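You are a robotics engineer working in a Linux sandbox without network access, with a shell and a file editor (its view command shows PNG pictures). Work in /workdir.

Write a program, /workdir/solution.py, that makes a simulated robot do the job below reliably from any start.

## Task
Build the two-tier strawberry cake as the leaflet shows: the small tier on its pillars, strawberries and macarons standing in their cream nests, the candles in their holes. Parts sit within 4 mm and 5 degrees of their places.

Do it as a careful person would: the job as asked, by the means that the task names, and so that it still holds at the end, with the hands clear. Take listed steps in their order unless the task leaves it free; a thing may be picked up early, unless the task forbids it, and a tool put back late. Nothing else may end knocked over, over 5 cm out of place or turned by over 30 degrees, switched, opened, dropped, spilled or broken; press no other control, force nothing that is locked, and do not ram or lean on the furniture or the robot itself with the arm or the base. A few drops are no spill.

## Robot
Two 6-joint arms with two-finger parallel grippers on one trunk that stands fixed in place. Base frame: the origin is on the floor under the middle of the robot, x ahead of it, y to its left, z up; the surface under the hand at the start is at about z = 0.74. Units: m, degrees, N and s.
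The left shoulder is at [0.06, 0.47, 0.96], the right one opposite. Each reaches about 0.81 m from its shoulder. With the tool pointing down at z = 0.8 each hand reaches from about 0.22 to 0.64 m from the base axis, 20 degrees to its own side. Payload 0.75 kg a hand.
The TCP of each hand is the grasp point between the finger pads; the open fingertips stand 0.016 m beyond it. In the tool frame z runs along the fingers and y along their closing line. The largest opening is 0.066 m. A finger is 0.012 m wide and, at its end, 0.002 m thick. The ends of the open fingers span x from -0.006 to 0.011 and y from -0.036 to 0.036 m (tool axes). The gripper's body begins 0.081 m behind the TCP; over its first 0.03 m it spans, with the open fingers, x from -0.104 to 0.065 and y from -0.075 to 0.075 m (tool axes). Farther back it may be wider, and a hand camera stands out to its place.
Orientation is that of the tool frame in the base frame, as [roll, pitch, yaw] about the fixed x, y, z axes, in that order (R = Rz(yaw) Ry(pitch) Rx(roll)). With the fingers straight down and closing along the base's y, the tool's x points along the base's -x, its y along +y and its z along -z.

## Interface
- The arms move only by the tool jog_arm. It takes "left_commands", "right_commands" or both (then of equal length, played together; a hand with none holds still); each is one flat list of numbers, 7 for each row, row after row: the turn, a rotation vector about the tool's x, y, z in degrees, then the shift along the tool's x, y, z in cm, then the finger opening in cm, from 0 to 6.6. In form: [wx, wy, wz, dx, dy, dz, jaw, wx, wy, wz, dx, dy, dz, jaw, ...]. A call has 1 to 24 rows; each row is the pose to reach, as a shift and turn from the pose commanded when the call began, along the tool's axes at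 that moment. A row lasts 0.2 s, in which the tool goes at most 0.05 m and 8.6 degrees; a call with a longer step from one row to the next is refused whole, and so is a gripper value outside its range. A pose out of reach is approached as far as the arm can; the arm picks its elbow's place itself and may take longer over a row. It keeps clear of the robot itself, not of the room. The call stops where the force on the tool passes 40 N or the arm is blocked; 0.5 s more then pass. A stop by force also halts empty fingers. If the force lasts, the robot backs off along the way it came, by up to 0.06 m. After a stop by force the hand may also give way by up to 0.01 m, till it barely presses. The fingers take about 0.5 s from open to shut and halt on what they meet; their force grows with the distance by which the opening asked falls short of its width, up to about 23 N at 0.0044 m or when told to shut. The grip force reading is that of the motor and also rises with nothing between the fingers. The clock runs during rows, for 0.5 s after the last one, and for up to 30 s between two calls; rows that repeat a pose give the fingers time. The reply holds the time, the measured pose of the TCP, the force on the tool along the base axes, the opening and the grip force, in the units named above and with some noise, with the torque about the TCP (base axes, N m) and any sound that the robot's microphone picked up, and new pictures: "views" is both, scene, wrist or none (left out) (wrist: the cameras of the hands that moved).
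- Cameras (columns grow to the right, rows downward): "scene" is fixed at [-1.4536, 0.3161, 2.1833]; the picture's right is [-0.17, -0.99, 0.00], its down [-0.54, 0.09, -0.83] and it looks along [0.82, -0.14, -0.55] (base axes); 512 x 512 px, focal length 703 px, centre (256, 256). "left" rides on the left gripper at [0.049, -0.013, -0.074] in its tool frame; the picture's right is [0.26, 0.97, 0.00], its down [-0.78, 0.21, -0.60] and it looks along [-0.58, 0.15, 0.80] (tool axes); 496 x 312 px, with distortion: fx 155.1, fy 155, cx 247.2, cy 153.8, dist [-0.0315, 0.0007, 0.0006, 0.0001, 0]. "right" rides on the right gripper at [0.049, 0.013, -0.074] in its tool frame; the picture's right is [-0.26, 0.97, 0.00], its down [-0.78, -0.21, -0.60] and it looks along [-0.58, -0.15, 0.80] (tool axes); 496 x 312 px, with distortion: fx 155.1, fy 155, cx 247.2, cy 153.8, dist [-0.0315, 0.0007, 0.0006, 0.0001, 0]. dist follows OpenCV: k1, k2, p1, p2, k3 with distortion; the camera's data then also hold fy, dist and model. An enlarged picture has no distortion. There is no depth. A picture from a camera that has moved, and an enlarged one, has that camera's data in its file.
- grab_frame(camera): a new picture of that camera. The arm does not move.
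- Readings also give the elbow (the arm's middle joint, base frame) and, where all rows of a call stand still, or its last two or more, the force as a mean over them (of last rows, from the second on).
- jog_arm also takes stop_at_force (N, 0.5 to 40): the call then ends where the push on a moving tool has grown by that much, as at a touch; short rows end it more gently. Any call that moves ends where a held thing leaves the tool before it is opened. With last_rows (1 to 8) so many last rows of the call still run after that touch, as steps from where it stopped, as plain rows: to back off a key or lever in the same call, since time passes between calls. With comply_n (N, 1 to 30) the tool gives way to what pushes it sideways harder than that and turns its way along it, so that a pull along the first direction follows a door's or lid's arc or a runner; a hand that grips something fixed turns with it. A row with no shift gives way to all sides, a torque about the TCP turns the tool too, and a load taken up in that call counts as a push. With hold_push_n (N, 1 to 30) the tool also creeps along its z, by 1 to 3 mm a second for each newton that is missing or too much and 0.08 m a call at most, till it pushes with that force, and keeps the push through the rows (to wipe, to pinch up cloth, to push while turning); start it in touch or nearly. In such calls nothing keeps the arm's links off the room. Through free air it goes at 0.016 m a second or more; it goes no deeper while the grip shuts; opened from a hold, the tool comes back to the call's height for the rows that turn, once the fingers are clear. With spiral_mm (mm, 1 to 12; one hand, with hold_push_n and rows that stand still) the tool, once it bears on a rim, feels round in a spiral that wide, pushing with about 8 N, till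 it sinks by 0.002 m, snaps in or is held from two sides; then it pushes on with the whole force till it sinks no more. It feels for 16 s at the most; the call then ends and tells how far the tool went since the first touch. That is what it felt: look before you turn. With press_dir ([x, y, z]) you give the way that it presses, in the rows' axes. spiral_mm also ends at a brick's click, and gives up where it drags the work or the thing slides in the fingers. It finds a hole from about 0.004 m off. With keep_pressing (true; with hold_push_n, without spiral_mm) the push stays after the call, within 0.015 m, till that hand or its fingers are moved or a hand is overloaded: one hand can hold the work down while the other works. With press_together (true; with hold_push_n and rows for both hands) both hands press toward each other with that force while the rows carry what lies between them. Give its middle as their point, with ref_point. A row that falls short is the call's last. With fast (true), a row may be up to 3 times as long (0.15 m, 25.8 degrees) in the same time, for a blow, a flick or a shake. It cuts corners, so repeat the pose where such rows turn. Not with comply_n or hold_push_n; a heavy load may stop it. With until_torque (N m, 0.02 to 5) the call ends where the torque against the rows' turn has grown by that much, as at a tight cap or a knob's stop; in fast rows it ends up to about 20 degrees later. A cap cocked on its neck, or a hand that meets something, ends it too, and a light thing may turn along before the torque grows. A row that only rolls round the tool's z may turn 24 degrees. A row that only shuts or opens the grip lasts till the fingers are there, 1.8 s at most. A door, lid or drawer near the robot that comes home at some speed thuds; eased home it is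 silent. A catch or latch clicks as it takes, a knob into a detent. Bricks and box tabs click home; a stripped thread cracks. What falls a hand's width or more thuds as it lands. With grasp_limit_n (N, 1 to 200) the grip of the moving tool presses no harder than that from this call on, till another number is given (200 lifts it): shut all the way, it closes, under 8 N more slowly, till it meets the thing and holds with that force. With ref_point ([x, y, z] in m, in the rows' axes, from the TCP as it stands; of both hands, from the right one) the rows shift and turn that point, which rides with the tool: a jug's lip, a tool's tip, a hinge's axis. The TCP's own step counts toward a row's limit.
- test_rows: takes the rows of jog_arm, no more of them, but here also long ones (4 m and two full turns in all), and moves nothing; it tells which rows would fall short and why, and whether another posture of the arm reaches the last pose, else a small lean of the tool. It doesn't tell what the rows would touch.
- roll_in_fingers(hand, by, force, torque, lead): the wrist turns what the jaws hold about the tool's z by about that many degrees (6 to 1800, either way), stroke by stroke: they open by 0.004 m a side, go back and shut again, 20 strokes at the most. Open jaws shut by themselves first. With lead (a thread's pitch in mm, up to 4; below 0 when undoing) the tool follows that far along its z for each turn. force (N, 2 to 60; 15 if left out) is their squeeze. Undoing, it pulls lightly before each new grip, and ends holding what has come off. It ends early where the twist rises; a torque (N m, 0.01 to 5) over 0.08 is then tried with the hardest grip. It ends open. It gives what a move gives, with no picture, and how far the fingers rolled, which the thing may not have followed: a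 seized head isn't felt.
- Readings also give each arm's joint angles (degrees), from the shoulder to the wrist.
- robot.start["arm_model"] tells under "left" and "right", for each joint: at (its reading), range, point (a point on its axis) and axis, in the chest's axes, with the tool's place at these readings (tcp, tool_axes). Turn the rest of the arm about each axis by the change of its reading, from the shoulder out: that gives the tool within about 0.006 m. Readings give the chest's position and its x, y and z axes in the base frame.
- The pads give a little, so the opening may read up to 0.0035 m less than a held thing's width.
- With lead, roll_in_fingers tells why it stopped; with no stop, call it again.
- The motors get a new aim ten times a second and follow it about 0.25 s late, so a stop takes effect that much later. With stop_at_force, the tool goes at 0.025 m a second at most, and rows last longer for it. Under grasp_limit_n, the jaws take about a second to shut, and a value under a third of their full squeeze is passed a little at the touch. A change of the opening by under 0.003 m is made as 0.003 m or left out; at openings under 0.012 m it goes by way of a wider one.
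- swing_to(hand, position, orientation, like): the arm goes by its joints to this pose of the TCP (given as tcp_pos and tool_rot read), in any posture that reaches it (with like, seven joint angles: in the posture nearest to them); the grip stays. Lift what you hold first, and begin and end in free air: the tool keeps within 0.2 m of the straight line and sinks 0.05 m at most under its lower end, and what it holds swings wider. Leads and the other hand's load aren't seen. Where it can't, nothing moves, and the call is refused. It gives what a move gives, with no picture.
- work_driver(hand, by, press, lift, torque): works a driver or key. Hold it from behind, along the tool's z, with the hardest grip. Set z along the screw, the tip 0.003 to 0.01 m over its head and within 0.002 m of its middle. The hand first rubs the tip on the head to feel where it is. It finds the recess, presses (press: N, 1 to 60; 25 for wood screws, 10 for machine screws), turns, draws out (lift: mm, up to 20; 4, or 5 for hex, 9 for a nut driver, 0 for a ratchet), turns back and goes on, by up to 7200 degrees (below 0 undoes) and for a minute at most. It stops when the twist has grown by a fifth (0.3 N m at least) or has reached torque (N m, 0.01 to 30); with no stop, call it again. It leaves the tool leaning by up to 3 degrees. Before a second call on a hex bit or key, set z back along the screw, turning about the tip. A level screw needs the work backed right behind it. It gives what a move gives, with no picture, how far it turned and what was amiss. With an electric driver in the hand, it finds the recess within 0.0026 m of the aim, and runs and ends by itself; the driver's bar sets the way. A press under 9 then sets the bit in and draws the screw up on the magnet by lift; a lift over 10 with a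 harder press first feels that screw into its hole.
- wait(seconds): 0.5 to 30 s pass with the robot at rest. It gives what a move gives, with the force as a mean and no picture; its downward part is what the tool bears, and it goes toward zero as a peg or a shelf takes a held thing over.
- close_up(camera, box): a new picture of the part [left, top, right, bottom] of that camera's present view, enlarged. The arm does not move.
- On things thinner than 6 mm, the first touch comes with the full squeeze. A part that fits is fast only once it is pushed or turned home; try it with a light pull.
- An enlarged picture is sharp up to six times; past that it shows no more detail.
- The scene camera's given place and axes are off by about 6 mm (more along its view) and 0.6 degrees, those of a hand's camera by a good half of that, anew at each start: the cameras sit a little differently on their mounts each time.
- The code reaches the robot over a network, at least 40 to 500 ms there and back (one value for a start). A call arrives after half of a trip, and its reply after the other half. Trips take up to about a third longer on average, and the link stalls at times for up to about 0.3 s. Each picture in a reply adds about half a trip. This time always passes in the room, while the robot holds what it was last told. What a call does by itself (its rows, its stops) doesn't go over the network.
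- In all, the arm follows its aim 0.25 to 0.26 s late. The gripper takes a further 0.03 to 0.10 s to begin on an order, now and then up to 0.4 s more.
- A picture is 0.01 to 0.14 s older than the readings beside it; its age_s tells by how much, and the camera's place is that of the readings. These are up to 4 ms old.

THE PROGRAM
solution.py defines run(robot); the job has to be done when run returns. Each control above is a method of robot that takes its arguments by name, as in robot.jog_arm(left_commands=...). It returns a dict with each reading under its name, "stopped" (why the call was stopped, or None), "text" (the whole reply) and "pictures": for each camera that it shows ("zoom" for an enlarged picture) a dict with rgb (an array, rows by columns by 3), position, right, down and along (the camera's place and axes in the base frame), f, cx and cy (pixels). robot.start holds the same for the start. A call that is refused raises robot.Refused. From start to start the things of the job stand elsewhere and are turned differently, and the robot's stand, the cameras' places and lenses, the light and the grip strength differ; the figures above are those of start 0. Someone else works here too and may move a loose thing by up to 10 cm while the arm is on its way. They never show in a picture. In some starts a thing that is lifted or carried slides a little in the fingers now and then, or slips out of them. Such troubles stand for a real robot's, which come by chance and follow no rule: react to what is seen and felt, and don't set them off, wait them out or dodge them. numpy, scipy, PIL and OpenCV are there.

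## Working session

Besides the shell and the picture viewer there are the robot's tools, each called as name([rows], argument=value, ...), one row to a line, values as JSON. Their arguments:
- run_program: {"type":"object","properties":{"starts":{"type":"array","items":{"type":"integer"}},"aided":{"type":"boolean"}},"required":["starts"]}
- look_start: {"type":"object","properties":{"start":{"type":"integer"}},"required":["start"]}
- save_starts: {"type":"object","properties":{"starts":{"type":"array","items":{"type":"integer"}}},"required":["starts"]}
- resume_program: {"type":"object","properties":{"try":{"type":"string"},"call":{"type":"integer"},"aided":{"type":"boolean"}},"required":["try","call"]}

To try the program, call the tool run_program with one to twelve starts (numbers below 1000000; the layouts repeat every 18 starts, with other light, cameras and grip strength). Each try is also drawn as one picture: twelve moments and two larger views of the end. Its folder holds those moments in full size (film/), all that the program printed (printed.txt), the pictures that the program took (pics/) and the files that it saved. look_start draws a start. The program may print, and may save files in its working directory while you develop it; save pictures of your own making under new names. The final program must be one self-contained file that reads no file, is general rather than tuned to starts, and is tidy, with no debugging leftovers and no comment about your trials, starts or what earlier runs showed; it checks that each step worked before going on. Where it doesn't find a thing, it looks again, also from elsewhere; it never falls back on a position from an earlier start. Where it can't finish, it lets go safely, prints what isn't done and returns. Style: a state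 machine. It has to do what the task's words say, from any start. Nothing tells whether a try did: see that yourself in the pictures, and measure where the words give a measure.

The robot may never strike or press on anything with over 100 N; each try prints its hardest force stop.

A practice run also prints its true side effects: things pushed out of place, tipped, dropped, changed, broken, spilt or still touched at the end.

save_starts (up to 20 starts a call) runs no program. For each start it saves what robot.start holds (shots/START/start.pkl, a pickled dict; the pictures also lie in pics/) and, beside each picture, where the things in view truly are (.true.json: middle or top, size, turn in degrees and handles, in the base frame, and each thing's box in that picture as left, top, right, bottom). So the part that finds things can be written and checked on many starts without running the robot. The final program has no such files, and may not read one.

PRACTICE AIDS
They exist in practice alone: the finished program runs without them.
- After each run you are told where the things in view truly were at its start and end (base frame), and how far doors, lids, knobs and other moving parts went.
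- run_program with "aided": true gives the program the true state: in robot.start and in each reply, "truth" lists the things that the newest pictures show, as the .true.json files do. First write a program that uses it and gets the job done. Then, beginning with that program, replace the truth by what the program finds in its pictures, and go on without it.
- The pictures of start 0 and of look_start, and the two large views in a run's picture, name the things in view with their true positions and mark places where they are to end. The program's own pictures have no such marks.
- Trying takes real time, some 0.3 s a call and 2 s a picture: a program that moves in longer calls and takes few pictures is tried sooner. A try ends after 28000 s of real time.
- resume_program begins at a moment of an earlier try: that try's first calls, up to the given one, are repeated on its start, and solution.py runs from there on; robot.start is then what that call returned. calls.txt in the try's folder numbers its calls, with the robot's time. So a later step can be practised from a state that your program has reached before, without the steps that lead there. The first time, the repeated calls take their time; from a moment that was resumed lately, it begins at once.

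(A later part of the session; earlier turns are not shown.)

```bash
cd /workdir; cat src/55_world.py src/65_looking.py
```

```text
# ---------------------------------------------------------------------------
# What is known of the table, and how to move and look without touching it
# ---------------------------------------------------------------------------

GRID_CELL = 0.01
GRID = np.stack(np.meshgrid(np.arange(0.1, 0.95, GRID_CELL), np.arange(-0.75, 0.755, GRID_CELL),
                            TABLE + np.arange(0, 0.3, GRID_CELL), indexing='ij'), -1)
TALLEST = 0.16          # space that has not been seen counts as filled to this height
FAR = 0.05              # greater clearances are all alike
SEATED = {PILLAR: (3.2, 4), STRAWBERRY: (3.0, 9), MACARON: (3.0, 6),      # how far off, in mm and degrees,
          SMALL_TIER: (3.8, 3), CANDLE: (3.0, 5)}                         # a part may seem that sits well


class Thing:
    def __init__(self, shape, pose, support=0.0, at_home=False):
        self.shape, self.pose, self.support, self.at_home = shape, pose, support, at_home
        self.seat = None
        self.measured = bool(at_home and shape.rack and support > CERTAIN)      # its pose is sure enough for a grip

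    def rides_on(self, tier):
        return bool(self.seat and self.seat.tier) and (self.seat.tier is tier or self.seat.tier.rides_on(tier))

    @property
    def middle(self):
        return apply(self.pose, [self.shape.middle])[0]

    def distance(self, points):
        return self.shape.distance((points - place_of(self.pose)) @ self.pose[:3, :3])


class Seat:
    """A place for a part: on a tier, or on the table on the way there. depth: how far the part sinks into it."""

    def __init__(self, shape, tier, local, depth):
        self.shape, self.tier, self.local, self.depth = shape, tier, local, depth
        self.part = None                        # the part that sits in it as it should
        self.setbacks = 0

    @property
    def pose(self):
        return self.tier.pose @ self.local if self.tier else self.local

    @property
    def entry(self):
        """Where the part's lowest point enters."""
        skin = apply(self.pose, self.shape.skin)
        return np.append(skin.mean(0)[:2], skin[:, 2].min() + self.depth)

    def fits(self, T):
        """Whether a part at that pose sits as it should."""
        off, lean = SEATED[self.shape]
        miss = (apply(T, [self.shape.middle]) - apply(self.pose, [self.shape.middle]))[0]
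        return norm(miss) < off * MM and 90 - abs(90 - angle_between(axis_of(T), axis_of(self.pose))) < lean


def unseat(part):
    if part.seat and part.seat.part is part:
        part.seat.part = None
    part.seat = None


def body_spheres(arm, q, opening=None):
    """Spheres [..., n, 4] that fill the forearm, the hand and what it holds; with an opening, the empty hand."""
    frames, own = arm.links(q), np.vstack([FINGERS, HAND])
    if opening is None:
        opening = max(arm.width, arm.jaw) if arm.held else arm.jaw
        if arm.held:
            own = np.vstack([own, as_spheres(apply(arm.grip, arm.held.shape.skin), MM)])
    spread = np.outer(np.sign(own[:, 1]) * (np.arange(len(own)) < len(FINGERS)), Y)
    hand = apply(frames[-1], own[:, :3] + np.multiply.outer(opening, spread) / 2)
    centres = np.concatenate([apply(frames[2], np.outer(np.linspace(0, 0.26, 7), Z)), hand], -2)
    radii = np.broadcast_to(np.append(np.full(7, 0.04), own[:, 3]), centres.shape[:-1])
    return np.concatenate([centres, radii[..., None]], -1)


class World:
    def __init__(self, robot):
        self.arms = Arm(robot, 'left'), Arm(robot, 'right')
        self.things = [Thing(block, np.eye(4)) for block in ROBOT_BODY]
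        self.cake = self.small_tier = None
        self.cake_origin = None                 # where the large tier stood before the robot moved it
        self.racks, self.boards, self.seats = [], [], []
        self.phantoms = []                      # places where a closer look did not bear a part out
        self.failures = []                      # tool poses at which something went wrong
        self.random = np.random.default_rng(0)
        self.set_clutter(GRID[..., 2] < TABLE + TALLEST)

    def other(self, arm):
        return self.arms[arm is self.arms[0]]

    def ground(self, point):
        """The height of the table or of the board under a point."""
        below = np.append(point[:2], TABLE + 0.004)
        return TABLE + BOARD_HEIGHT * any(board.distance(below) < 0 for board in self.boards)

    def parts(self, shape):
        return [thing for thing in self.things if thing.shape is shape]

    def missing(self, shape):
        return shape.count - len(self.parts(shape))

    def bad_luck(self, tools):
        """How often something went wrong at about each of these tool poses."""
        gaps = [as_nudge(invert(tool) @ tools) for tool in self.failures]
        return sum((norm(gap[:, :3]) < 25) & (norm(gap[:, 3:]) < 20) for gap in gaps)

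    def forget(self, part):
        self.things.remove(part)
        unseat(part)

    def stack(self, tier):
        return [tier] + [thing for thing in self.things if thing.rides_on(tier)]

    def move(self, tier, pose):
        """Note a tier's new pose; what stands on it has moved along."""
        change = pose @ invert(tier.pose)
        for thing in self.stack(tier)[1:]:
            thing.pose = change @ thing.pose
        tier.pose = pose

    @contextmanager
    def supposing(self, tier, pose):
        before = {thing: thing.pose for thing in self.stack(tier)}
        self.move(tier, pose)
        try:
            yield
        finally:
            for thing in before:
                thing.pose = before[thing]

    def look(self, arm, target, radius):
        """A picture of a place, with the other hand masked."""
        view, other = arm.look_at(target, radius), self.other(arm)
        body = HAND[:, None, :3] + HAND[:, None, 3:] * np.vstack([np.eye(3), -np.eye(3)])
        for points in (*finger_points(other.width), body.reshape(-1, 3)):
            view.hide(apply(other.tool, points))
        return view

    def masked(self, view, subject, on=None):
        """A copy of a view with the things masked that may hide a subject or be taken for it, but for its tier."""
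        view, eye = copy.copy(view), place_of(view.camera)
        depth = norm(subject.middle - eye) + (0 if isinstance(subject.shape, Part) else subject.shape.radius)
        for thing in self.things:
            movable = isinstance(thing.shape, Part) or thing is self.small_tier
            hides = norm(thing.middle - eye) < depth or thing.shape is subject.shape
            if movable and hides and thing is not subject and thing is not on:
                floor = place_of(thing.seat.tier.pose)[2] if thing.seat else 0
                view.hide(np.maximum(apply(thing.pose, thing.shape.skin), [-np.inf, -np.inf, floor]))
        return view

    def set_clutter(self, filled):
        self.clutter = (ndimage.distance_transform_edt(~filled) - ndimage.distance_transform_edt(filled)) * GRID_CELL

    def clutter_clearance(self, spheres):
        cells = np.moveaxis(spheres[..., :3] - GRID[0, 0, 0], -1, 0) / GRID_CELL
        return (ndimage.map_coordinates(self.clutter, cells, order=1, mode='nearest') - spheres[..., 3]).min(-1)

    def clearance(self, spheres, ignore=()):
        """From the table and the known things."""
        points, radii = spheres[..., :3], spheres[..., 3]
        gaps = np.minimum(points[..., 2] - TABLE - radii, FAR)
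        for thing in self.things:
            if thing not in ignore and all(arm.held is not thing for arm in self.arms):
                near = norm(points - thing.middle) - radii < thing.shape.size + FAR
                gaps[near] = np.minimum(gaps[near], thing.distance(points[near]) - radii[near])
        return gaps.min(-1)

    def room(self, arm, q, opening=None):
        """An arm's clearances [4, ...]: from known things, clutter, the other arm, and what may have been moved."""
        spheres, other = body_spheres(arm, q, opening), self.other(arm)
        return np.array([self.clearance(spheres), self.clutter_clearance(spheres),
                         spheres_apart(spheres, body_spheres(other, other.q)) - 0.03,
                         (spheres[..., 2] - spheres[..., 3]).min(-1) - TABLE - 0.045])

    def apart(self, arm, q, postures):
        """Which of an arm's postures q leave room for the other arm in all of its postures."""
        spheres = body_spheres(self.other(arm), np.array(postures)).reshape(-1, 4)
        return spheres_apart(body_spheres(arm, q), spheres) > 0.055

    def make_way(self, arm, postures):
        other = self.other(arm)
        if not self.apart(other, other.q, postures):
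            self.travel(other, PARK)

    def travel(self, arm, goal, jaw=None):
        """Go to joint angles through free air. The fingers close before they set out, and open once they are there."""
        arm.jaw = min(arm.jaw, jaw or OPEN)
        if not arm.aim_known:
            arm.renew_aim()
        if np.abs(goal - arm.q).max() > 1.5:
            for q in self.route(arm, arm.q, goal)[1:]:
                arm.swing(q)
        if jaw and abs(jaw - arm.width) > 0.003:
            arm.set_jaw(jaw)

    def route(self, arm, start, goal):
        """Straight in joint space, or by way of higher postures where something is in between."""
        def raised(q, by):
            return np.clip(q + by * np.array([0, -1, 0.3, 0, 0.7, 0]), JOINT_LOW + 3, JOINT_HIGH - 3)

        routes = [[start, goal]]
        for by in (10, 22, 40):
            routes += [[start, raised((start + goal) / 2, by), goal],
                       [start, raised(start, by), raised(goal, by), goal]]
        routes += [[start, raised(start, 25), PARK, raised(goal, 25), goal], [start, PARK, goal]]
        routes += [[start, raised((start + goal) / 2 + self.random.normal(0, 25, 6), 20), goal] for _ in range(20)]
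        ends = self.room(arm, np.array([start, goal]))
        best = (-np.inf, None)
        for route in routes:
            way = np.vstack([np.linspace(a, b, int(np.abs(b - a).max() / 2.5) + 3) for a, b in zip(route, route[1:])])
            run = np.append(0, np.cumsum(norm(np.diff(place_of(arm.forward(way)), axis=0))))
            wanted = np.minimum(np.minimum(ends[:, :1] + 0.15 * run, ends[:, 1:] + 0.15 * (run[-1] - run)), 0.028)
            room = self.room(arm, way)
            touches = np.any(room[:2].min(1) < np.minimum(ends[:2].min(1) - 0.002, 0.008))
            spare = ((room - wanted).min(1) * [1, 1, 1, 0.4]).min() - touches
            best = max(best, (spare, route), key=lambda option: option[0])
            if spare > -0.003:
                break
        if best[0] < -0.02:
            raise Trouble(f'no free way for the {arm.name} arm')
        return best[1]

    def post(self, arm, points, distances, cost, lowest=20, ignore=(), allowed=None):
        """Take the camera to where it sees some points past its open fingers, at the least cost(q, direction)."""
        def spread(low, high):
            return self.random.uniform(low, high, 9000)

        points = np.atleast_2d(points)
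        target = points.mean(0)
        towards = turn(2, spread(0, 360)) @ turn(1, np.degrees(np.arccos(spread(np.sin(np.radians(lowest)), 1))))
        cameras = (shift(target) @ towards @ shift(np.outer(spread(*distances), Z)) @ turn(0, 180)
                   @ turn(2, spread(0, 360)) @ turn(1, spread(-28, 28)) @ turn(0, -spread(17, 31)))
        q = arm.solve(cameras @ invert(arm.mount))
        window = View({'rgb': np.zeros((300, 450, 3)), 'f': 150, 'cx': 225, 'cy': 150}, arm, OPEN)
        in_view = window.shows(apply(window.camera @ invert(cameras), points)).all(1)
        q, eyes = (a[arm.within_limits(q, slack=-4) & in_view] for a in (q, place_of(cameras)))
        order = np.argsort(cost(q, unit(eyes - target)))
        for batch in np.array_split(order, len(order) // 40 + 1):
            rays = unit(eyes[batch, None] - points)[:, :, None] * np.linspace(0.02, 0.15, 14)[:, None]
            sight = (points[:, None] + rays).reshape(len(batch), -1, 3)
            good = ((self.room(arm, q[batch], OPEN).min(0) > 0.02)
                    & (self.clearance(as_spheres(sight), ignore) > 0.004))
            if allowed:
                good &= allowed(q[batch], sight)
            if good.any():
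                return self.travel(arm, q[batch[np.argmax(good)]], OPEN)
        raise Trouble(f'the {arm.name} camera has no place to look from')


def spheres_apart(these, those):
    these, those = these[..., these.reshape(-1, *these.shape[-2:])[0, :, 3] > 0.009, :], those[those[:, 3] > 0.009]
    return (norm(these[..., None, :3] - those[:, :3]) - these[..., None, 3] - those[:, 3]).min((-1, -2))
# ---------------------------------------------------------------------------
# Looking round the table and over the cake
# ---------------------------------------------------------------------------

PARTS = STRAWBERRY, MACARON, CANDLE, PILLAR
BENCH = np.array([[0.2, -0.56, 0.745], [0.8, 0.56, 0.81]])
SURVEY = [(0.33, 0.05, 60), (0.62, 0.08, 120), (0.7, 0.25, 170), (0.68, 0.48, 200), (0.45, 0.5, 250), (0.45, 0.28, 0),
          (0.3, 0.35, 300), (0.55, 0.35, 110)]      # x, y and the bearing of the camera, for the left arm


class Astray(Trouble):
    """A thing is not where it was believed to be."""

    def __init__(self, thing):
        super().__init__(f'the {thing.shape.name} is not where it was')
        self.thing = thing


def nearest_arm(world, point):
    """The nearest arm whose hand is free."""
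    return min(world.arms, key=lambda arm: (arm.held is not None, norm(point - arm.shoulder)))


def wide_views(world, arm, target, bearing, slope=2.0):
    direction = unit(circle(1, bearing)[0] + slope * Z)
    world.travel(world.other(arm), PARK)
    world.post(arm, target, (0.3, 0.38), lambda q, side: norm(side - direction) + norm(q - PARK) / 400, lowest=35,
               ignore=world.things)
    return [arm.look((0, 0, 260, 164)), arm.look((236, 0, 496, 164))]


def survey(world, veer, seek_tier):
    """Pictures of the whole table, from bearings turned by veer. Finds the small tier and what stands in the way."""
    views = []
    for arm in world.arms[::-1]:
        for x, y, bearing in SURVEY:
            views += wide_views(world, arm, np.array([x, arm.side * y, TABLE]), arm.side * (bearing + veer), slope=1.5)
    if world.small_tier is None:
        world.small_tier = Thing(SMALL_TIER, find_small_tier(world, views))
        world.things.append(world.small_tier)
    elif seek_tier:
        world.small_tier.pose = find_small_tier(world, views)
    if not world.boards:
        world.boards = find_boards(views, world.cake)
        world.things += world.boards
    inner = (np.abs(GRID[:, :, 0, 0] - 0.44) < 0.2) & (np.abs(GRID[:, :, 0, 1]) < 0.43)
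    for attempt in range(5):
        filled = carve_clutter(world, views)
        labels, count = ndimage.label(filled.any(2) & inner)
        if count == 0 or attempt == 4:
            break
        spot = GRID[:, :, 0][labels == 1 + attempt % count].mean(0)
        views += wide_views(world, nearest_arm(world, spot), spot, 180 + 100 * attempt)
    world.set_clutter(filled)
    note('views', views)
    return views


def look_round_parts(world, views):
    """Take more pictures round the loose parts that clutter seems to hem in."""
    for part, bearing in product([part for shape in PARTS for part in world.parts(shape) if not part.seat], (80, 280)):
        if world.clutter_clearance(as_spheres(part.middle[None])) < 0.03:
            views += wide_views(world, nearest_arm(world, part.middle), part.middle, bearing)
            world.set_clutter(carve_clutter(world, views))
            note('hemmed', part.middle / MM, world.clutter_clearance(as_spheres(part.middle[None])))


def add_part(world, part):
    """Note a part that was found, with the rack or the seat that it stands in."""
    note('found', part)
    world.things.append(part)
    racked = part.measured and part.at_home and part.shape.rack
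    if racked and all(norm((rack.middle - part.middle)[:2]) > 0.015 for rack in world.racks):
        world.racks.append(Thing(part.shape.rack, shift([*part.middle[:2], TABLE])))
        world.things.append(world.racks[-1])
    for seat in world.seats:
        if seat.shape is part.shape and not seat.part and Thing(seat.shape, seat.pose).distance(part.middle) < 0:
            part.seat, seat.part = seat, part if seat.fits(part.pose) else None


def lookouts(world, arm, target, radius, count, ignore=(), lowest=20):
    """Takes a camera to one side of a place after another, as unlike each other as the arm can manage."""
    points, sides = target + np.vstack([0 * Z, np.clip(radius - 0.04, 0, 0.08) * circle(4)]), [Z]

    def cost(q, side):
        apart = np.minimum(angle_between(side[:, None], np.array(sides)).min(1), 60)
        return norm(q - arm.q) / 400 + np.abs(side[:, 2] - 0.55) / 2 - apart / 40

    world.travel(world.other(arm), PARK)
    for _ in range(count):
        try:
            world.post(arm, points, (0.13 + radius, 0.2 + radius), cost, lowest, ignore)
        except Trouble:
            world.post(arm, target, (0.1 + radius, 0.3 + radius), cost, 20, world.things)
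        sides.append(unit(place_of(arm.tool @ arm.mount) - target))
        yield arm


def close_views(world, target, radius, count, ignore=(), lowest=20):
    arm = nearest_arm(world, target)
    return [world.look(arm, target, radius) for _ in lookouts(world, arm, target, radius, count, ignore, lowest)]


def seek_parts(world, shapes, near, span):
    """Look for missing parts within span of a point; returns the ones found. A close look measures one part."""
    if span < 0.05:
        views = close_views(world, near, span + shapes[0].size, 3, ignore=world.racks)
    else:
        views = close_views(world, near, span + 0.02, 4, ignore=world.things, lowest=42)
    tops = [place_of(tier.pose)[2] for tier in (world.cake, world.small_tier) if tier.distance(near) < span]
    low = np.append(near[:2] - span, TABLE + 0.004)
    high = np.append(near[:2] + span, max([TABLE + 0.025, *tops]) + 0.045)
    note('views', views)
    found = []
    for shape in shapes:
        for part in find_parts(world, shape, views, low, high, 1 if span < 0.05 else world.missing(shape)):
            part.measured = part.measured or span < 0.05
            add_part(world, part)
            found.append(part)
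    return found


def anchor(world, arm, tier, point):
    """The correction of a hand's pose that makes its camera see a tier, about a point, where it is known to be.

    A picture that shows little of the tier, or shows it edge on, corrects nothing.
    """
    for _ in range(2):
        view = world.masked(world.look(arm, (point + place_of(tier.pose)) / 2, 0.075), tier)
        fit = Fit(tier.shape, tier.pose, [view], (2, 2, 1.5, 0.4, 0.4, 0.6), reach=4, slop=(0.05, 0.02),
                  frame=tier.pose)
        note('anchor ' + arm.name, fit, tier.pose)
        slope = unit(place_of(view.camera) - place_of(tier.pose))[2]
        if fit.support > 0.35 and fit.shown.sum() >= 25:
            return tier.pose @ invert(fit.pose)
        if fit.shown.sum() < 25 or slope < 0.15 or slope < 0.4 and fit.support > 0.15:
            return np.eye(4)
    raise Astray(tier)


def anchored_view(world, arm, seat, thing):
    """A picture of a thing in or over a seat, with the camera's pose as seen from the seat's tier."""
    view = world.look(arm, thing.middle, thing.shape.size + 0.014)
    view.camera = anchor(world, arm, seat.tier, seat.entry) @ view.camera
    return view


def locate_cake(world):
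    """Measure the large tier anew; returns how far it is from where it was believed to be."""
    cake, before = world.cake, place_of(world.cake.pose)
    for arm in lookouts(world, nearest_arm(world, before), before, 0.13, 4, ignore=world.things, lowest=60):
        view = world.look(arm, before, 0.14)
        fit = fit_cake(world.masked(view, cake), cake.pose)
        if not fit:
            yaws = heading(cake.pose[:3, 0]) + np.arange(-44, 45, 4)
            guess = spot_cake(world.look(arm, before, 0.24), before, 0.12, yaws)
            with world.supposing(cake, guess):
                fit = fit_cake(world.masked(world.look(arm, place_of(guess), 0.14), cake), guess)
        if fit:
            note('cake', fit, cake.pose)
            world.move(cake, shift([*place_of(fit.pose)[:2], before[2]]) @ turn(2, heading(fit.pose[:3, 0])))
            return place_of(cake.pose) - before
    raise Trouble('the large tier cannot be made out')


def locate_small_tier(world):
    """Measure the small tier on the table anew: where it is believed to be, or farther and farther round there."""
    tier = world.small_tier
    guess, views = shift([*tier.middle[:2], TABLE - SMALL_TIER.foot]) @ turn(2, heading(tier.pose[:3, 0])), []
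    for radius, count in ((0.1, 2), (0.18, 3), (0.2, 3)):
        views += close_views(world, place_of(guess), radius, count, ignore=world.things, lowest=50)
        fit = fit_small_tier(guess, views)
        note('small', fit, guess)
        if fit.support > 0.65 and norm(place_of(fit.pose) - place_of(guess)) < 0.03:
            unseat(tier)
            tier.pose = fit.pose
            return
        if len(views) > 2:
            guess = find_small_tier(world, views)
    raise Trouble('the small tier cannot be made out')


def fit_in_seat(world, part, views):
    """How a part sits: as it should, unless another pose explains the pictures clearly better."""
    seat = part.seat
    views = [world.masked(view, part, seat.tier) for view in views]
    if part is world.small_tier:
        guesses = [part.pose, *shift(0.012 * circle(6) + 0.008 * Z) @ seat.pose]
        return max((Fit(part.shape, guess, views, (6, 6, 6, 4, 4, 4), reach=8, slop=(0.3, 0.1)) for guess in guesses),
                   key=lambda fit: fit.support - fit.moved)
    options = dict(floor=seat.entry[2] + MM, slop=(0.3, 0.1))
    fit = Fit(part.shape, seat.pose, views, (4, 4, 4, 6, 6, 6), reach=5, **options)
    if fit.support > SURE and seat.fits(fit.pose):
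        return fit
    loose = fit_loose(part.shape, fit.pose, views, **options)
    return loose if loose.support > fit.support + 0.08 else fit


def check_seat(world, part, views):
    """Judge a part in its seat by some views; in doubt, by more from other sides. Returns whether it sits well."""
    seat, fit = part.seat, views and fit_in_seat(world, part, views)
    note('seat', fit, seat.pose)
    if not (fit and fit.support > SURE and seat.fits(fit.pose)):
        arm, ignore = nearest_arm(world, part.middle), (*world.stack(part), seat.tier)
        sides = lookouts(world, arm, part.middle + 0.01 * Z, part.shape.size, 3, ignore, lowest=25)
        fit = fit_in_seat(world, part, [anchored_view(world, arm, seat, part) for _ in sides])
        note('seat again', fit, seat.pose)
    if fit.support < 0.5:
        raise Astray(part)
    seat.part = part if seat.fits(fit.pose) else None
    if part is world.small_tier or not seat.part:
        world.move(part, fit.pose)
    return bool(seat.part)


def inspect_cake(world):
    """Look the cake over from all sides and judge every part on it."""
    cake, views = world.cake, []
    tiers = [tier for tier in (cake, world.small_tier) if tier is cake or tier.seat]
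    for arm in world.arms:
        for _ in lookouts(world, arm, place_of(cake.pose) + 0.03 * Z, 0.11, 2, ignore=world.things, lowest=30):
            for tier in tiers:
                view = world.look(arm, place_of(tier.pose) + 0.02 * Z, tier.shape.radius)
                view.camera = anchor(world, arm, tier, place_of(tier.pose)) @ view.camera
                views.append((tier, view))
    for part in world.stack(cake)[1:]:
        if part.shape is not PILLAR or len(tiers) == 1:
            own = [view for tier, view in views if tier is part.seat.tier]
            check_seat(world, part, best_views(own, part.shape, part.pose))
```

```bash
cd /workdir; cat src/80_handling.py src/90_builder.py
```

```text
# ---------------------------------------------------------------------------
# Taking a part, and setting it into its seat under the eyes of both hands
# ---------------------------------------------------------------------------

SQUEEZE = {STRAWBERRY: 4, MACARON: 4, CANDLE: 6, PILLAR: 9, SMALL_TIER: 6}     # N
SLACK = 0.004           # how far the tool may trail when it sets out, with nothing in its way
EMPTY = 0.003           # shut fingers with less than this between them hold nothing


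def come_near(world, move, least_support=0.45):
    """Bring the open hand before a part, and measure the part once more from there."""
    arm, part, fits = move.arm, move.part, []
    world.travel(arm, move.postures[0], min(move.width + 2 * SPARE, OPEN))
    while len(fits) < 2 and not any(fit.support > SURE for fit in fits):
        view = world.masked(world.look(arm, part.middle, part.shape.size + 0.012), part, part.seat and part.seat.tier)
        fits.append(Fit(part.shape, move.part_pose, [view], (2, 2, 1, 0.7, 0.7, 1.5), reach=5, floor=floor_of(part)))
        note('near', fits[-1], move.part_pose)
    fit = max(fits, key=lambda fit: fit.support)
    if fit.support < least_support or fit.moved > 0.008:
        raise Astray(part)
    move.part_pose = fit.pose


def floor_of(part):
    """The height below which a part is hidden in its seat or rack."""
    if part.seat:
        return part.seat.entry[2] + MM
    return TABLE + part.shape.rack.top if part.at_home and part.shape.rack else 0


def close_on(move):
    arm, part, goal = move.arm, move.part, move.part_pose @ move.pick
    back = way_back(goal)
    before = shift(0.028 * back) @ goal
    arm.jaw = move.width + SPARE
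    for within in (1.0, 0.7, 0.6):
        arm.glide(before)
        arm.settle(before, -back, PAD, within * MM)
        arm.advance(-back * (arm.miss(goal, PAD) @ -back))
        miss = arm.miss(goal, PAD) @ goal[:3, :3]
        note('take', miss / MM)
        if np.all(np.abs(miss) < np.array([3, 2, 3.5]) * MM):
            break
    arm.set_jaw(0, SQUEEZE[part.shape])
    note('width', arm.width, move.width)
    if not -0.006 < arm.width - move.width < 0.004 or arm.width < EMPTY:
        raise Astray(part)


def withdraw(arm, tool):
    arm.load = 0.0
    arm.set_jaw(min(arm.width + SPARE + 0.002, OPEN))
    retreat(arm, tool)


def retreat(arm, tool):
    """Take the open fingers away from about that pose."""
    backward = np.array([way_back(tool), -axis_of(tool), Z])
    steps = np.vstack([STAND_OFF * backward, STAND_OFF / 2 * backward])
    goals = shift(steps + max(-arm.miss(tool)[2], 0) / 2 * Z) @ tool
    for goal in goals[arm.within_limits(arm.solve(goals), slack=2)][:1]:
        arm.glide(goal)


def grip_of(move):
    """The pose of a part in the hand that has just shut on it."""
    grip = invert(move.arm.tool) @ move.part_pose
    return shift(-Y * place_of(grip @ move.pick)) @ grip


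def lift(move):
    arm, part = move.arm, move.part
    rise, arm.held, arm.grip = rise_from(part), part, grip_of(move)
    unseat(part)
    part.at_home = False
    arm.glide(shift((rise + 0.004) * Z) @ arm.tool, speed=0.03)
    check_hold(move)


def holds_yet(move):
    return move.arm.width > max(move.width - 0.009, EMPTY)


def check_hold(move):
    if not holds_yet(move):
        raise Trouble(f'the {move.part.shape.name} has slipped in the {move.arm.name} hand')


def measure_grip(world, arm, tool, views, tier):
    """Fit the held part, which may have slid or swung in the plane of the fingers' faces."""
    part = arm.held
    part.pose = tool @ arm.grip
    views = [world.masked(view, part, tier) for view in views]
    turning = (0.1, 0.1, 0.1) if part.shape is STRAWBERRY else (2, 3, 1.2)      # a strawberry rights itself

    def fit_from(slide):
        frame = tool @ nudge(slide)
        return Fit(part.shape, frame @ arm.grip, views, (3, 0.8, 3, *turning), reach=4, slop=(0.3, 0.1), frame=frame)

    fit = fit_from(np.zeros(6))
    if fit.support < 0.65:
        x, z, swing = combinations((-6, 0, 6), (-6, 0, 6), (-24, -12, 0, 12, 24))
        slid = max(map(fit_from, np.column_stack([x, 0 * x, z, 0 * x, swing, 0 * x])), key=lambda fit: fit.support)
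        for other in (slid, fit_loose(part.shape, part.pose, views, slop=(0.3, 0.1))):
            fit = other if other.support > fit.support + 0.1 else fit
    note('grip', fit, part.pose, tool)
    if fit.support < 0.45 or fit.matched[-1] < 10:
        raise Trouble(f'the {part.shape.name} cannot be made out in the {arm.name} hand')
    part.pose, arm.grip = fit.pose, invert(tool) @ fit.pose


def placing(world, arm, seat, near, insist=0.5):
    """The tool pose that puts the part, as it is held now, into a seat, and its cost; best like the pose near."""
    angle, drop = combinations(np.arange(0, 360, 1.5), (0, 2, 4))
    tools = shift(np.outer(drop, MM * Z)) @ seat.pose @ turn(2, angle) @ invert(arm.grip)
    widths, seated = np.full(len(tools), arm.width), Thing(seat.shape, seat.pose)
    costs = (insist * norm(as_nudge(invert(near) @ tools)[:, 3:]) + drop
             + stance_costs(world, arm, seated, tools, widths, seat.depth + HOVER, (arm.held,)))
    return tools[np.argmin(costs)], costs.min()


def aim_at_seat(world, move, near):
    goal, cost = placing(world, move.arm, move.seat, near)
    if cost == np.inf:
        raise Trouble(f'the {move.part.shape.name} cannot be set down there as it is held')
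    return goal


def divert(world, move):
    """Send a held part to the place on the table, or the free seat like its own, where it is easiest to set down."""
    arm, options = move.arm, []
    nests = [seat for seat in world.seats if seat.shape is move.part.shape and seat.tier is move.seat.tier
             and not seat.part and seat is not move.seat]
    for stage in table_stages(world, move.part) + nests:
        options.append((*placing(world, arm, stage, arm.tool, insist=0.02), stage))
    tool, cost, stage = min(options, key=lambda option: option[1], default=(None, np.inf, None))
    if cost == np.inf:
        raise Trouble(f'there is no place to set the {move.part.shape.name} down')
    move.seat, move.place, move.width = stage, invert(stage.pose) @ tool, arm.width


def bring_over(world, move):
    """Take the held part over its seat; returns the arm's postures there."""
    arm, seat = move.arm, move.seat
    move.goal = aim_at_seat(world, move, seat.pose @ move.place)
    steps = np.array([(seat.depth + HOVER) * Z, 0 * Z, STAND_OFF * way_back(move.goal)])
    postures = arm.solve(shift(steps) @ move.goal)
    above = arm.solve(shift(steps[0] + 0.015 * Z) @ move.goal)
    world.make_way(arm, postures)
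    world.travel(arm, above if arm.within_limits(above) else postures[0])
    check_hold(move)
    arm.held.pose = arm.tool @ arm.grip
    return postures


def post_observer(world, arm, seat, postures):
    """Put the other hand's camera where it sees the seat from the side, across the view of the working hand."""
    other, points = world.other(arm), seat.entry + np.outer([0.008, 0.012 + 0.5 * seat.shape.top], Z)
    own = unit(place_of(arm.forward(postures[0]) @ arm.mount) - points[0])
    hand = body_spheres(arm, postures[:1], arm.width)[0]
    before = unit(place_of(other.tool @ other.mount) - points[0])

    def cost(q, side):
        return (np.abs(side @ own) + np.abs(side[:, 2] - 0.45) + norm(q - other.q) / 500 + awkwardness(q) / 10
                + seat.setbacks * 0.3 * (angle_between(side, before) < 20))

    def allowed(q, sight):
        free = (norm(sight[:, :14, None] - hand[:, :3]) - hand[:, 3]).min((1, 2)) > 0.004
        return free & world.apart(other, q, postures)

    world.post(other, points, (0.16, 0.3), cost, lowest=12, ignore=(arm.held, seat.tier), allowed=allowed)


def line_up(world, move):
    """Bring the part's foot over the seat, measuring anew after each move."""
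    arm, seat, part = move.arm, move.seat, move.part
    for attempt in range(7):
        part.pose = arm.tool @ arm.grip
        views = [anchored_view(world, camera, seat, part) for camera in (arm, world.other(arm))]
        tool = views[0].camera @ invert(arm.mount)
        measure_grip(world, arm, tool, views, seat.tier)
        error = arm.tool @ invert(tool)
        move.goal = error @ aim_at_seat(world, move, invert(error) @ move.goal)
        if norm(as_nudge(invert(arm.tool) @ move.goal)[3:]) > 35:
            raise Trouble(f'the {part.shape.name} has swung in the {arm.name} hand')
        foot = apply(invert(move.goal) @ error, [seat.entry - seat.depth * Z])[0]
        miss = arm.miss(move.goal, foot)
        lean = angle_between(axis_of(part.pose), axis_of(seat.pose))
        note('line', miss / MM, lean)
        if norm(miss[:2]) < (0.8 + 0.15 * attempt) * MM and lean < 1.5 + 0.3 * attempt and arm.is_primed(-Z):
            return
        hover = shift((seat.depth + 0.008) * Z) @ move.goal
        if norm(miss[:2]) > 0.003 or abs(miss[2] + seat.depth + 0.008) > 0.004:
            arm.glide(hover)
        arm.settle(hover, point=foot, within=0.6 * MM)
        check_hold(move)
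    raise Trouble(f'the {part.shape.name} could not be lined up with its seat')


def lower(move):
    """Sink the part, in short steps while it enters, so that it never presses hard on a rim."""
    arm, seat = move.arm, move.seat
    short = arm.advance((seat.depth + MM + arm.miss(move.goal)[2]) * Z) - SLACK
    note('rim', (short + SLACK) / MM, arm.miss(move.goal) / MM)
    for _ in range(12):
        left = -arm.miss(move.goal)[2]
        inside = seat.depth - left
        if left < 0.0012 or short > 0.004 and inside > 0.003:
            return
        if short > 0.004:
            raise Trouble(f'the {seat.shape.name} does not go into its seat')
        step = min(left + 0.0007, max(-inside, 0) + (0.016 if inside > 0.008 else 0.005))
        short = max(short, 0) + arm.advance(-step * Z)
        note('lower', step / MM, short / MM, arm.miss(move.goal) / MM)


def set_on_table(move):
    move.arm.glide(shift(0.012 * Z) @ move.goal)
    move.arm.glide(shift(0.001 * Z) @ move.goal, speed=0.02)


def let_go(move):
    arm, part, seat = move.arm, move.part, move.seat
    part.pose, arm.held = seat.pose, None
    part.measured = bool(seat.tier)
    if seat.tier:
        part.seat, seat.part = seat, part
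    withdraw(arm, move.goal)


def raise_clear(world, arm):
    """Lift what a hand holds out of whatever it is in."""
    if world.clearance(body_spheres(arm, arm.q), ignore=(arm.held,)) < 0.006:
        arm.glide(shift(0.025 * Z) @ arm.tool, speed=0.03)


def back_off(world, arm):
    """Take an empty hand away from whatever it is at."""
    if arm.jaw == 0 or world.clearance(body_spheres(arm, arm.q)) < 0.012:
        withdraw(arm, arm.tool)


def put_down(world, arm):
    """Lower what a hand still holds onto a free spot of the table, however it is held, and let go."""
    if arm.held:
        spots = [place_of(stage.pose) for stage in table_stages(world, arm.held)]
        foot = apply(arm.tool @ arm.grip, arm.held.shape.skin)[:, 2].min()
        tools = shift(np.reshape(spots, (-1, 3)) - [*place_of(arm.tool)[:2], foot - 0.005]) @ arm.tool
        q = arm.solve(shift(0.04 * Z) @ tools)
        for posture, tool in zip(q[arm.within_limits(q)][:1], tools[arm.within_limits(q)]):
            world.travel(arm, posture)
            arm.glide(tool)
        arm.held = None
# ---------------------------------------------------------------------------
# The state machine
# ---------------------------------------------------------------------------

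MOST_STATES = 600
MOST_TROUBLES = 45
MOST_MOVES = 8          # for one seat
MOST_HAULS = 16


def leaflet(cake, small_tier):
    """The seats of each step, in the leaflet's order."""
    on_edge = shift(MACARON.radius * Z) @ turn(1, 90)
    return [[Seat(PILLAR, cake, hole @ shift(-0.05 * Z), 0.05) for hole in HOLES],
            [Seat(STRAWBERRY, cake, nest, NEST_HEIGHT) for nest in ROUND_NESTS],
            [Seat(MACARON, cake, nest @ on_edge, NEST_HEIGHT) for nest in SQUARE_NESTS],
            [Seat(SMALL_TIER, cake, shift(0.105 * Z) @ turn(2, -90), 0.01)],
            [Seat(STRAWBERRY, small_tier, np.eye(4), NEST_HEIGHT)],
            [Seat(CANDLE, small_tier, hole, -CANDLE.foot) for hole in CANDLE_HOLES]]


class Builder:
    """Each state is a method that does one thing and returns the next state. Trouble leads to 'recover'."""

    def __init__(self, robot):
        self.world = World(robot)
        self.steps = []
        self.move = self.haul = None            # what the hands are at
        self.stage = None                       # a place on the table where the small tier is to wait
        self.trouble = None
        self.suspect = None                     # a part that needs a closer look
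        self.spots = []                         # where to look for missing parts, the likeliest first
        self.doubts = set()                     # tiers that must be measured anew
        self.inspected = True                   # nothing has happened to the cake since it was last looked over
        self.counts = Counter()

    @property
    def mishaps(self):
        """A step that didn't work, a refused call, or a computation that a poor picture has upset."""
        return Trouble, self.world.arms[0].robot.Refused, ArithmeticError, IndexError, ValueError, cv2.error

    def run(self):
        state = self.calibrate
        while state:
            try:
                note('STATE', self, state.__name__)
                state = state()
            except self.mishaps as trouble:
                print(f'{state.__name__}: {trouble}')
                note('TROUBLE', state.__name__, trouble)
                self.trouble = trouble
                self.count('troubles')
                state = self.recover
            if state and (self.count('states') > MOST_STATES or self.counts['troubles'] > MOST_TROUBLES):
                state = self.finish

    def count(self, what):
        self.counts[what] += 1
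        return self.counts[what]

    # Getting to know the table

    def calibrate(self):
        world = self.world
        world.cake = Thing(LARGE_TIER, calibrate(world))
        world.cake_origin = place_of(world.cake.pose)
        world.things.append(world.cake)
        return self.survey

    def survey(self):
        world = self.world
        lost = world.small_tier in self.doubts and not world.small_tier.seat
        views = survey(world, 70 * (self.count('surveys') - 1), seek_tier=lost)
        self.steps = self.steps or leaflet(world.cake, world.small_tier)
        world.seats = sum(self.steps, [])
        faint = []
        for shape in PARTS:
            for part in find_parts(world, shape, views, *BENCH, world.missing(shape)):
                if part.support > 0.82:
                    add_part(world, part)
                else:
                    faint.append(part.middle)
        look_round_parts(world, views)
        self.spots = [np.mean([part.middle for part in world.parts(shape)], 0) for shape in PARTS
                      if 0 < world.missing(shape) < shape.count and shape.rack] + faint
        return self.choose

    def search(self):
        """Look for missing parts where they were last, then all over the table, then survey it anew."""
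        world = self.world
        if not self.spots:
            sweep = self.count('sweeps')
            if sweep > 4:
                print('parts are missing')
                return self.finish
            if sweep % 2:
                return self.survey
            self.spots = list(lattice((0.3, -0.44, TABLE), (0.68, 0.44, TABLE), 0.18).reshape(-1, 3))
        seek_parts(world, [shape for shape in PARTS if world.missing(shape)], self.spots.pop(0), 0.13)
        return self.choose

    def lose(self, part):
        """A part is not where it was: it will be sought round there."""
        self.world.forget(part)
        spot = np.append(part.middle[:2], TABLE + 0.02)
        self.spots = [spot, spot, *(spot + 0.13 * circle(4))]

    def examine(self):
        part = self.suspect
        self.lose(part)
        if not seek_parts(self.world, [part.shape], part.middle, 0.025):
            self.world.phantoms.append(part.middle)
        return self.choose

    def locate(self):
        """Measure the tiers that are in doubt."""
        world, tier = self.world, self.world.small_tier
        if world.cake in self.doubts:
            moved = locate_cake(world)
            world.cake_origin = world.cake_origin + moved * (norm(moved) > 0.02)
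            self.doubts.remove(world.cake)
        if tier in self.doubts:
            misses = (self.count('looks for the small tier') - 1) % (4 if tier.seat else 3)
            if misses == 2 + bool(tier.seat) and not self.move:
                return self.dead_end('the small tier is lost')
            if tier.seat and misses < 2:
                check_seat(world, tier, [])
            else:
                locate_small_tier(world)
            self.doubts.remove(tier)
            del self.counts['looks for the small tier']
        return self.carry if self.move else self.choose

    def inspect(self):
        inspect_cake(self.world)
        self.inspected = True
        return self.choose

    # Deciding what to do next

    def choose(self):
        world = self.world
        self.move = self.haul = None
        if self.doubts:
            return self.locate
        if any(world.missing(shape) for shape in PARTS):
            return self.search
        step = next((step for step in self.steps if not all(seat.part for seat in step)), None)
        if step and step[0].shape is SMALL_TIER:
            return self.choose_haul
        if step:
            return self.choose_move(step)
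        return self.finish if self.inspected else self.inspect

    def choose_move(self, step):
        world, shape = self.world, step[0].shape
        loose = [part for part in world.parts(shape) if not (part.seat and part.seat.part is part)]
        supplier = nearest_arm(world, np.mean([part.middle for part in loose], 0))
        step = sorted(step, key=lambda seat: -norm(place_of(seat.pose) - supplier.shoulder))
        free = [seat for seat in step if not seat.part]
        shiftable = shape is not PILLAR and not world.small_tier.seat and self.counts['hauls'] < MOST_HAULS
        if shiftable and strain(world, free, world.cake.pose[None])[0] > 2:
            self.haul = plan_shift(world, free, np.inf)
            if self.haul:
                return self.take_tier
        planner = Planner(world)
        for seat in free:
            handed_on = [later.part for later in step[step.index(seat):] if later.part]
            move = plan_filling(planner, seat, loose, handed_on, [other for other in free if other is not seat])
            if move and not move.part.measured:
                self.suspect = move.part
                return self.examine
            if move and self.count(seat) <= MOST_MOVES:
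                self.move = move
                return self.reach
        self.suspect = next((part for part in loose if not part.measured), None)
        return self.examine if self.suspect else self.dead_end(f'no way to set a {shape.name} into its seat')

    def choose_haul(self):
        world, seat = self.world, self.steps[3][0]
        if self.counts['hauls'] >= MOST_HAULS:
            return self.dead_end('the small tier could not be set on its pillars')
        if not (self.stage or world.small_tier.seat) and (is_beyond(world, LEEWAY) or not self.counts['rooms']):
            self.haul = plan_shift(world, [seat], LEEWAY)
        if not (self.haul or self.stage or self.inspected):
            return self.inspect
        self.haul = self.haul or plan_small_tier(world, self.stage or seat, 6 + 2 * self.counts['hauls'])
        if not self.haul:
            self.count('rooms')
            self.haul, target = plan_room(world, seat)
            self.stage = None if target is seat else target
        return self.take_tier if self.haul else self.dead_end('no way to bring the small tier')

    def dead_end(self, reason):
        """Look at everything anew before giving up."""
        print(reason)
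        if self.count('dead ends') > 3:
            return self.finish
        for part in [part for shape in PARTS for part in self.world.parts(shape) if not part.seat]:
            self.world.forget(part)
        self.doubts = {self.world.cake, self.world.small_tier}
        self.counts['hauls'] //= 2
        return self.survey

    # One part

    def reach(self):
        self.world.make_way(self.move.arm, self.move.postures)
        come_near(self.world, self.move, max(0.62 - 0.06 * self.counts[self.move.part.shape], 0.45))
        return self.grasp

    def grasp(self):
        close_on(self.move)
        lift(self.move)
        return self.carry

    def carry(self):
        move = self.move
        postures = bring_over(self.world, move)
        if not move.seat.tier:
            set_on_table(move)
            return self.release
        post_observer(self.world, move.arm, move.seat, postures)
        return self.insert

    def insert(self):
        self.inspected = False
        line_up(self.world, self.move)
        lower(self.move)
        return self.release

    def release(self):
        let_go(self.move)
        return self.check if self.move.seat.tier else self.choose

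    def check(self):
        world, move = self.world, self.move
        if not check_seat(world, move.part, [anchored_view(world, arm, move.seat, move.part) for arm in world.arms]):
            print(f'a {move.part.shape.name} does not sit well')
            world.failures.append(move.goal)
        return self.choose

    # A tier

    def take_tier(self):
        self.count('hauls')
        take_tier(self.world, self.haul)
        self.inspected = self.inspected and self.haul.tier is not self.world.cake and not self.haul.seat
        return self.carry_tier if self.haul.seat else self.slide_tier

    def slide_tier(self):
        slide_tier(self.world, self.haul)
        return self.leave_tier

    def carry_tier(self):
        haul, seat = self.haul, self.haul.seat
        if seat is self.stage:
            carry_tier(haul, seat.pose)
            self.stage = None
        else:
            carry_tier(haul, shift((seat.depth + 0.009) * Z) @ seat.pose)
            seat_tier(self.world, haul)
        return self.leave_tier

    def return_tier(self):
        """Set the small tier down again, with both hands or with the one that still has it."""
        haul = self.haul
        send({arm: [arm.aim] * 2 for arm in haul.tools})
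        holders = [hold.arm for hold in haul.holds if hold.arm in haul.tools and holds_yet(hold)]
        if len(holders) == 2:
            haul.aim = haul.felt()
            carry_tier(haul, haul.way[0])
        elif holders:
            lay_down(self.world, haul, holders[0])
        return self.leave_tier

    def leave_tier(self):
        haul, self.haul = self.haul, None
        self.doubts |= {haul.tier, self.world.cake} if haul.seat else {haul.tier}
        leave_tier(self.world, haul)
        return self.choose

    # When something went wrong, and the end

    def recover(self):
        world, move, haul = self.world, self.move, self.haul
        astray = getattr(self.trouble, 'thing', None)
        self.trouble = None
        if not self.steps:
            return self.survey if world.cake else self.calibrate
        if astray in (world.cake, world.small_tier):
            self.doubts |= {astray, world.cake} if astray.seat else {astray}
        if haul:
            self.doubts |= {haul.tier}
            world.failures += [hold.part_pose @ hold.pick for hold in haul.holds]
            if haul.taken:
                return self.return_tier if haul.seat and self.count(haul) < 4 else self.leave_tier
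            self.haul = None
        if move and move.arm.held:
            return self.recover_held
        self.move = None
        if move and not astray:
            world.failures.append(move.goal if move.goal is not None else move.part_pose @ move.pick)
        if astray and isinstance(astray.shape, Part) and not (haul and astray.seat):
            self.count(astray.shape)
            self.lose(astray)
        for arm in world.arms:
            back_off(world, arm)
        return self.choose

    def recover_held(self):
        """Try the same seat again, then set the part down elsewhere. If it has dropped, it will be sought."""
        world, move = self.world, self.move
        arm, part = move.arm, move.part
        arm.set_jaw(0)
        part.pose = arm.tool @ arm.grip
        if arm.width < EMPTY:
            print(f'a {part.shape.name} has dropped')
            arm.held, self.move, self.inspected = None, None, False
            self.lose(part)
            back_off(world, arm)
            return self.choose
        move.width = arm.width
        setbacks = self.count(move)
        move.seat.setbacks += 1
        if setbacks > 6:
            return self.finish
        raise_clear(world, arm)
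        if setbacks > 2:
            world.failures.append(move.seat.pose @ move.place)
            divert(world, move)
        return self.locate if self.doubts else self.carry

    def finish(self):
        """Let go of everything, take the hands clear and tell what is left undone."""
        for arm in self.world.arms:
            for action in (put_down, back_off, lambda world, arm: world.travel(arm, PARK)):
                try:
                    action(self.world, arm)
                except self.mishaps as trouble:
                    print(f'finish: {trouble}')
        empty = Counter(seat.shape.name for seat in self.world.seats if not seat.part)
        undone = [f'{count} x {name}' for name, count in empty.items()] if self.steps else ['the whole cake']
        undone += [] if self.inspected else ['the last look over the cake']
        print('Not done: ' + ', '.join(undone) if undone else 'The cake is built.')


def run(robot):
    Builder(robot).run()
```

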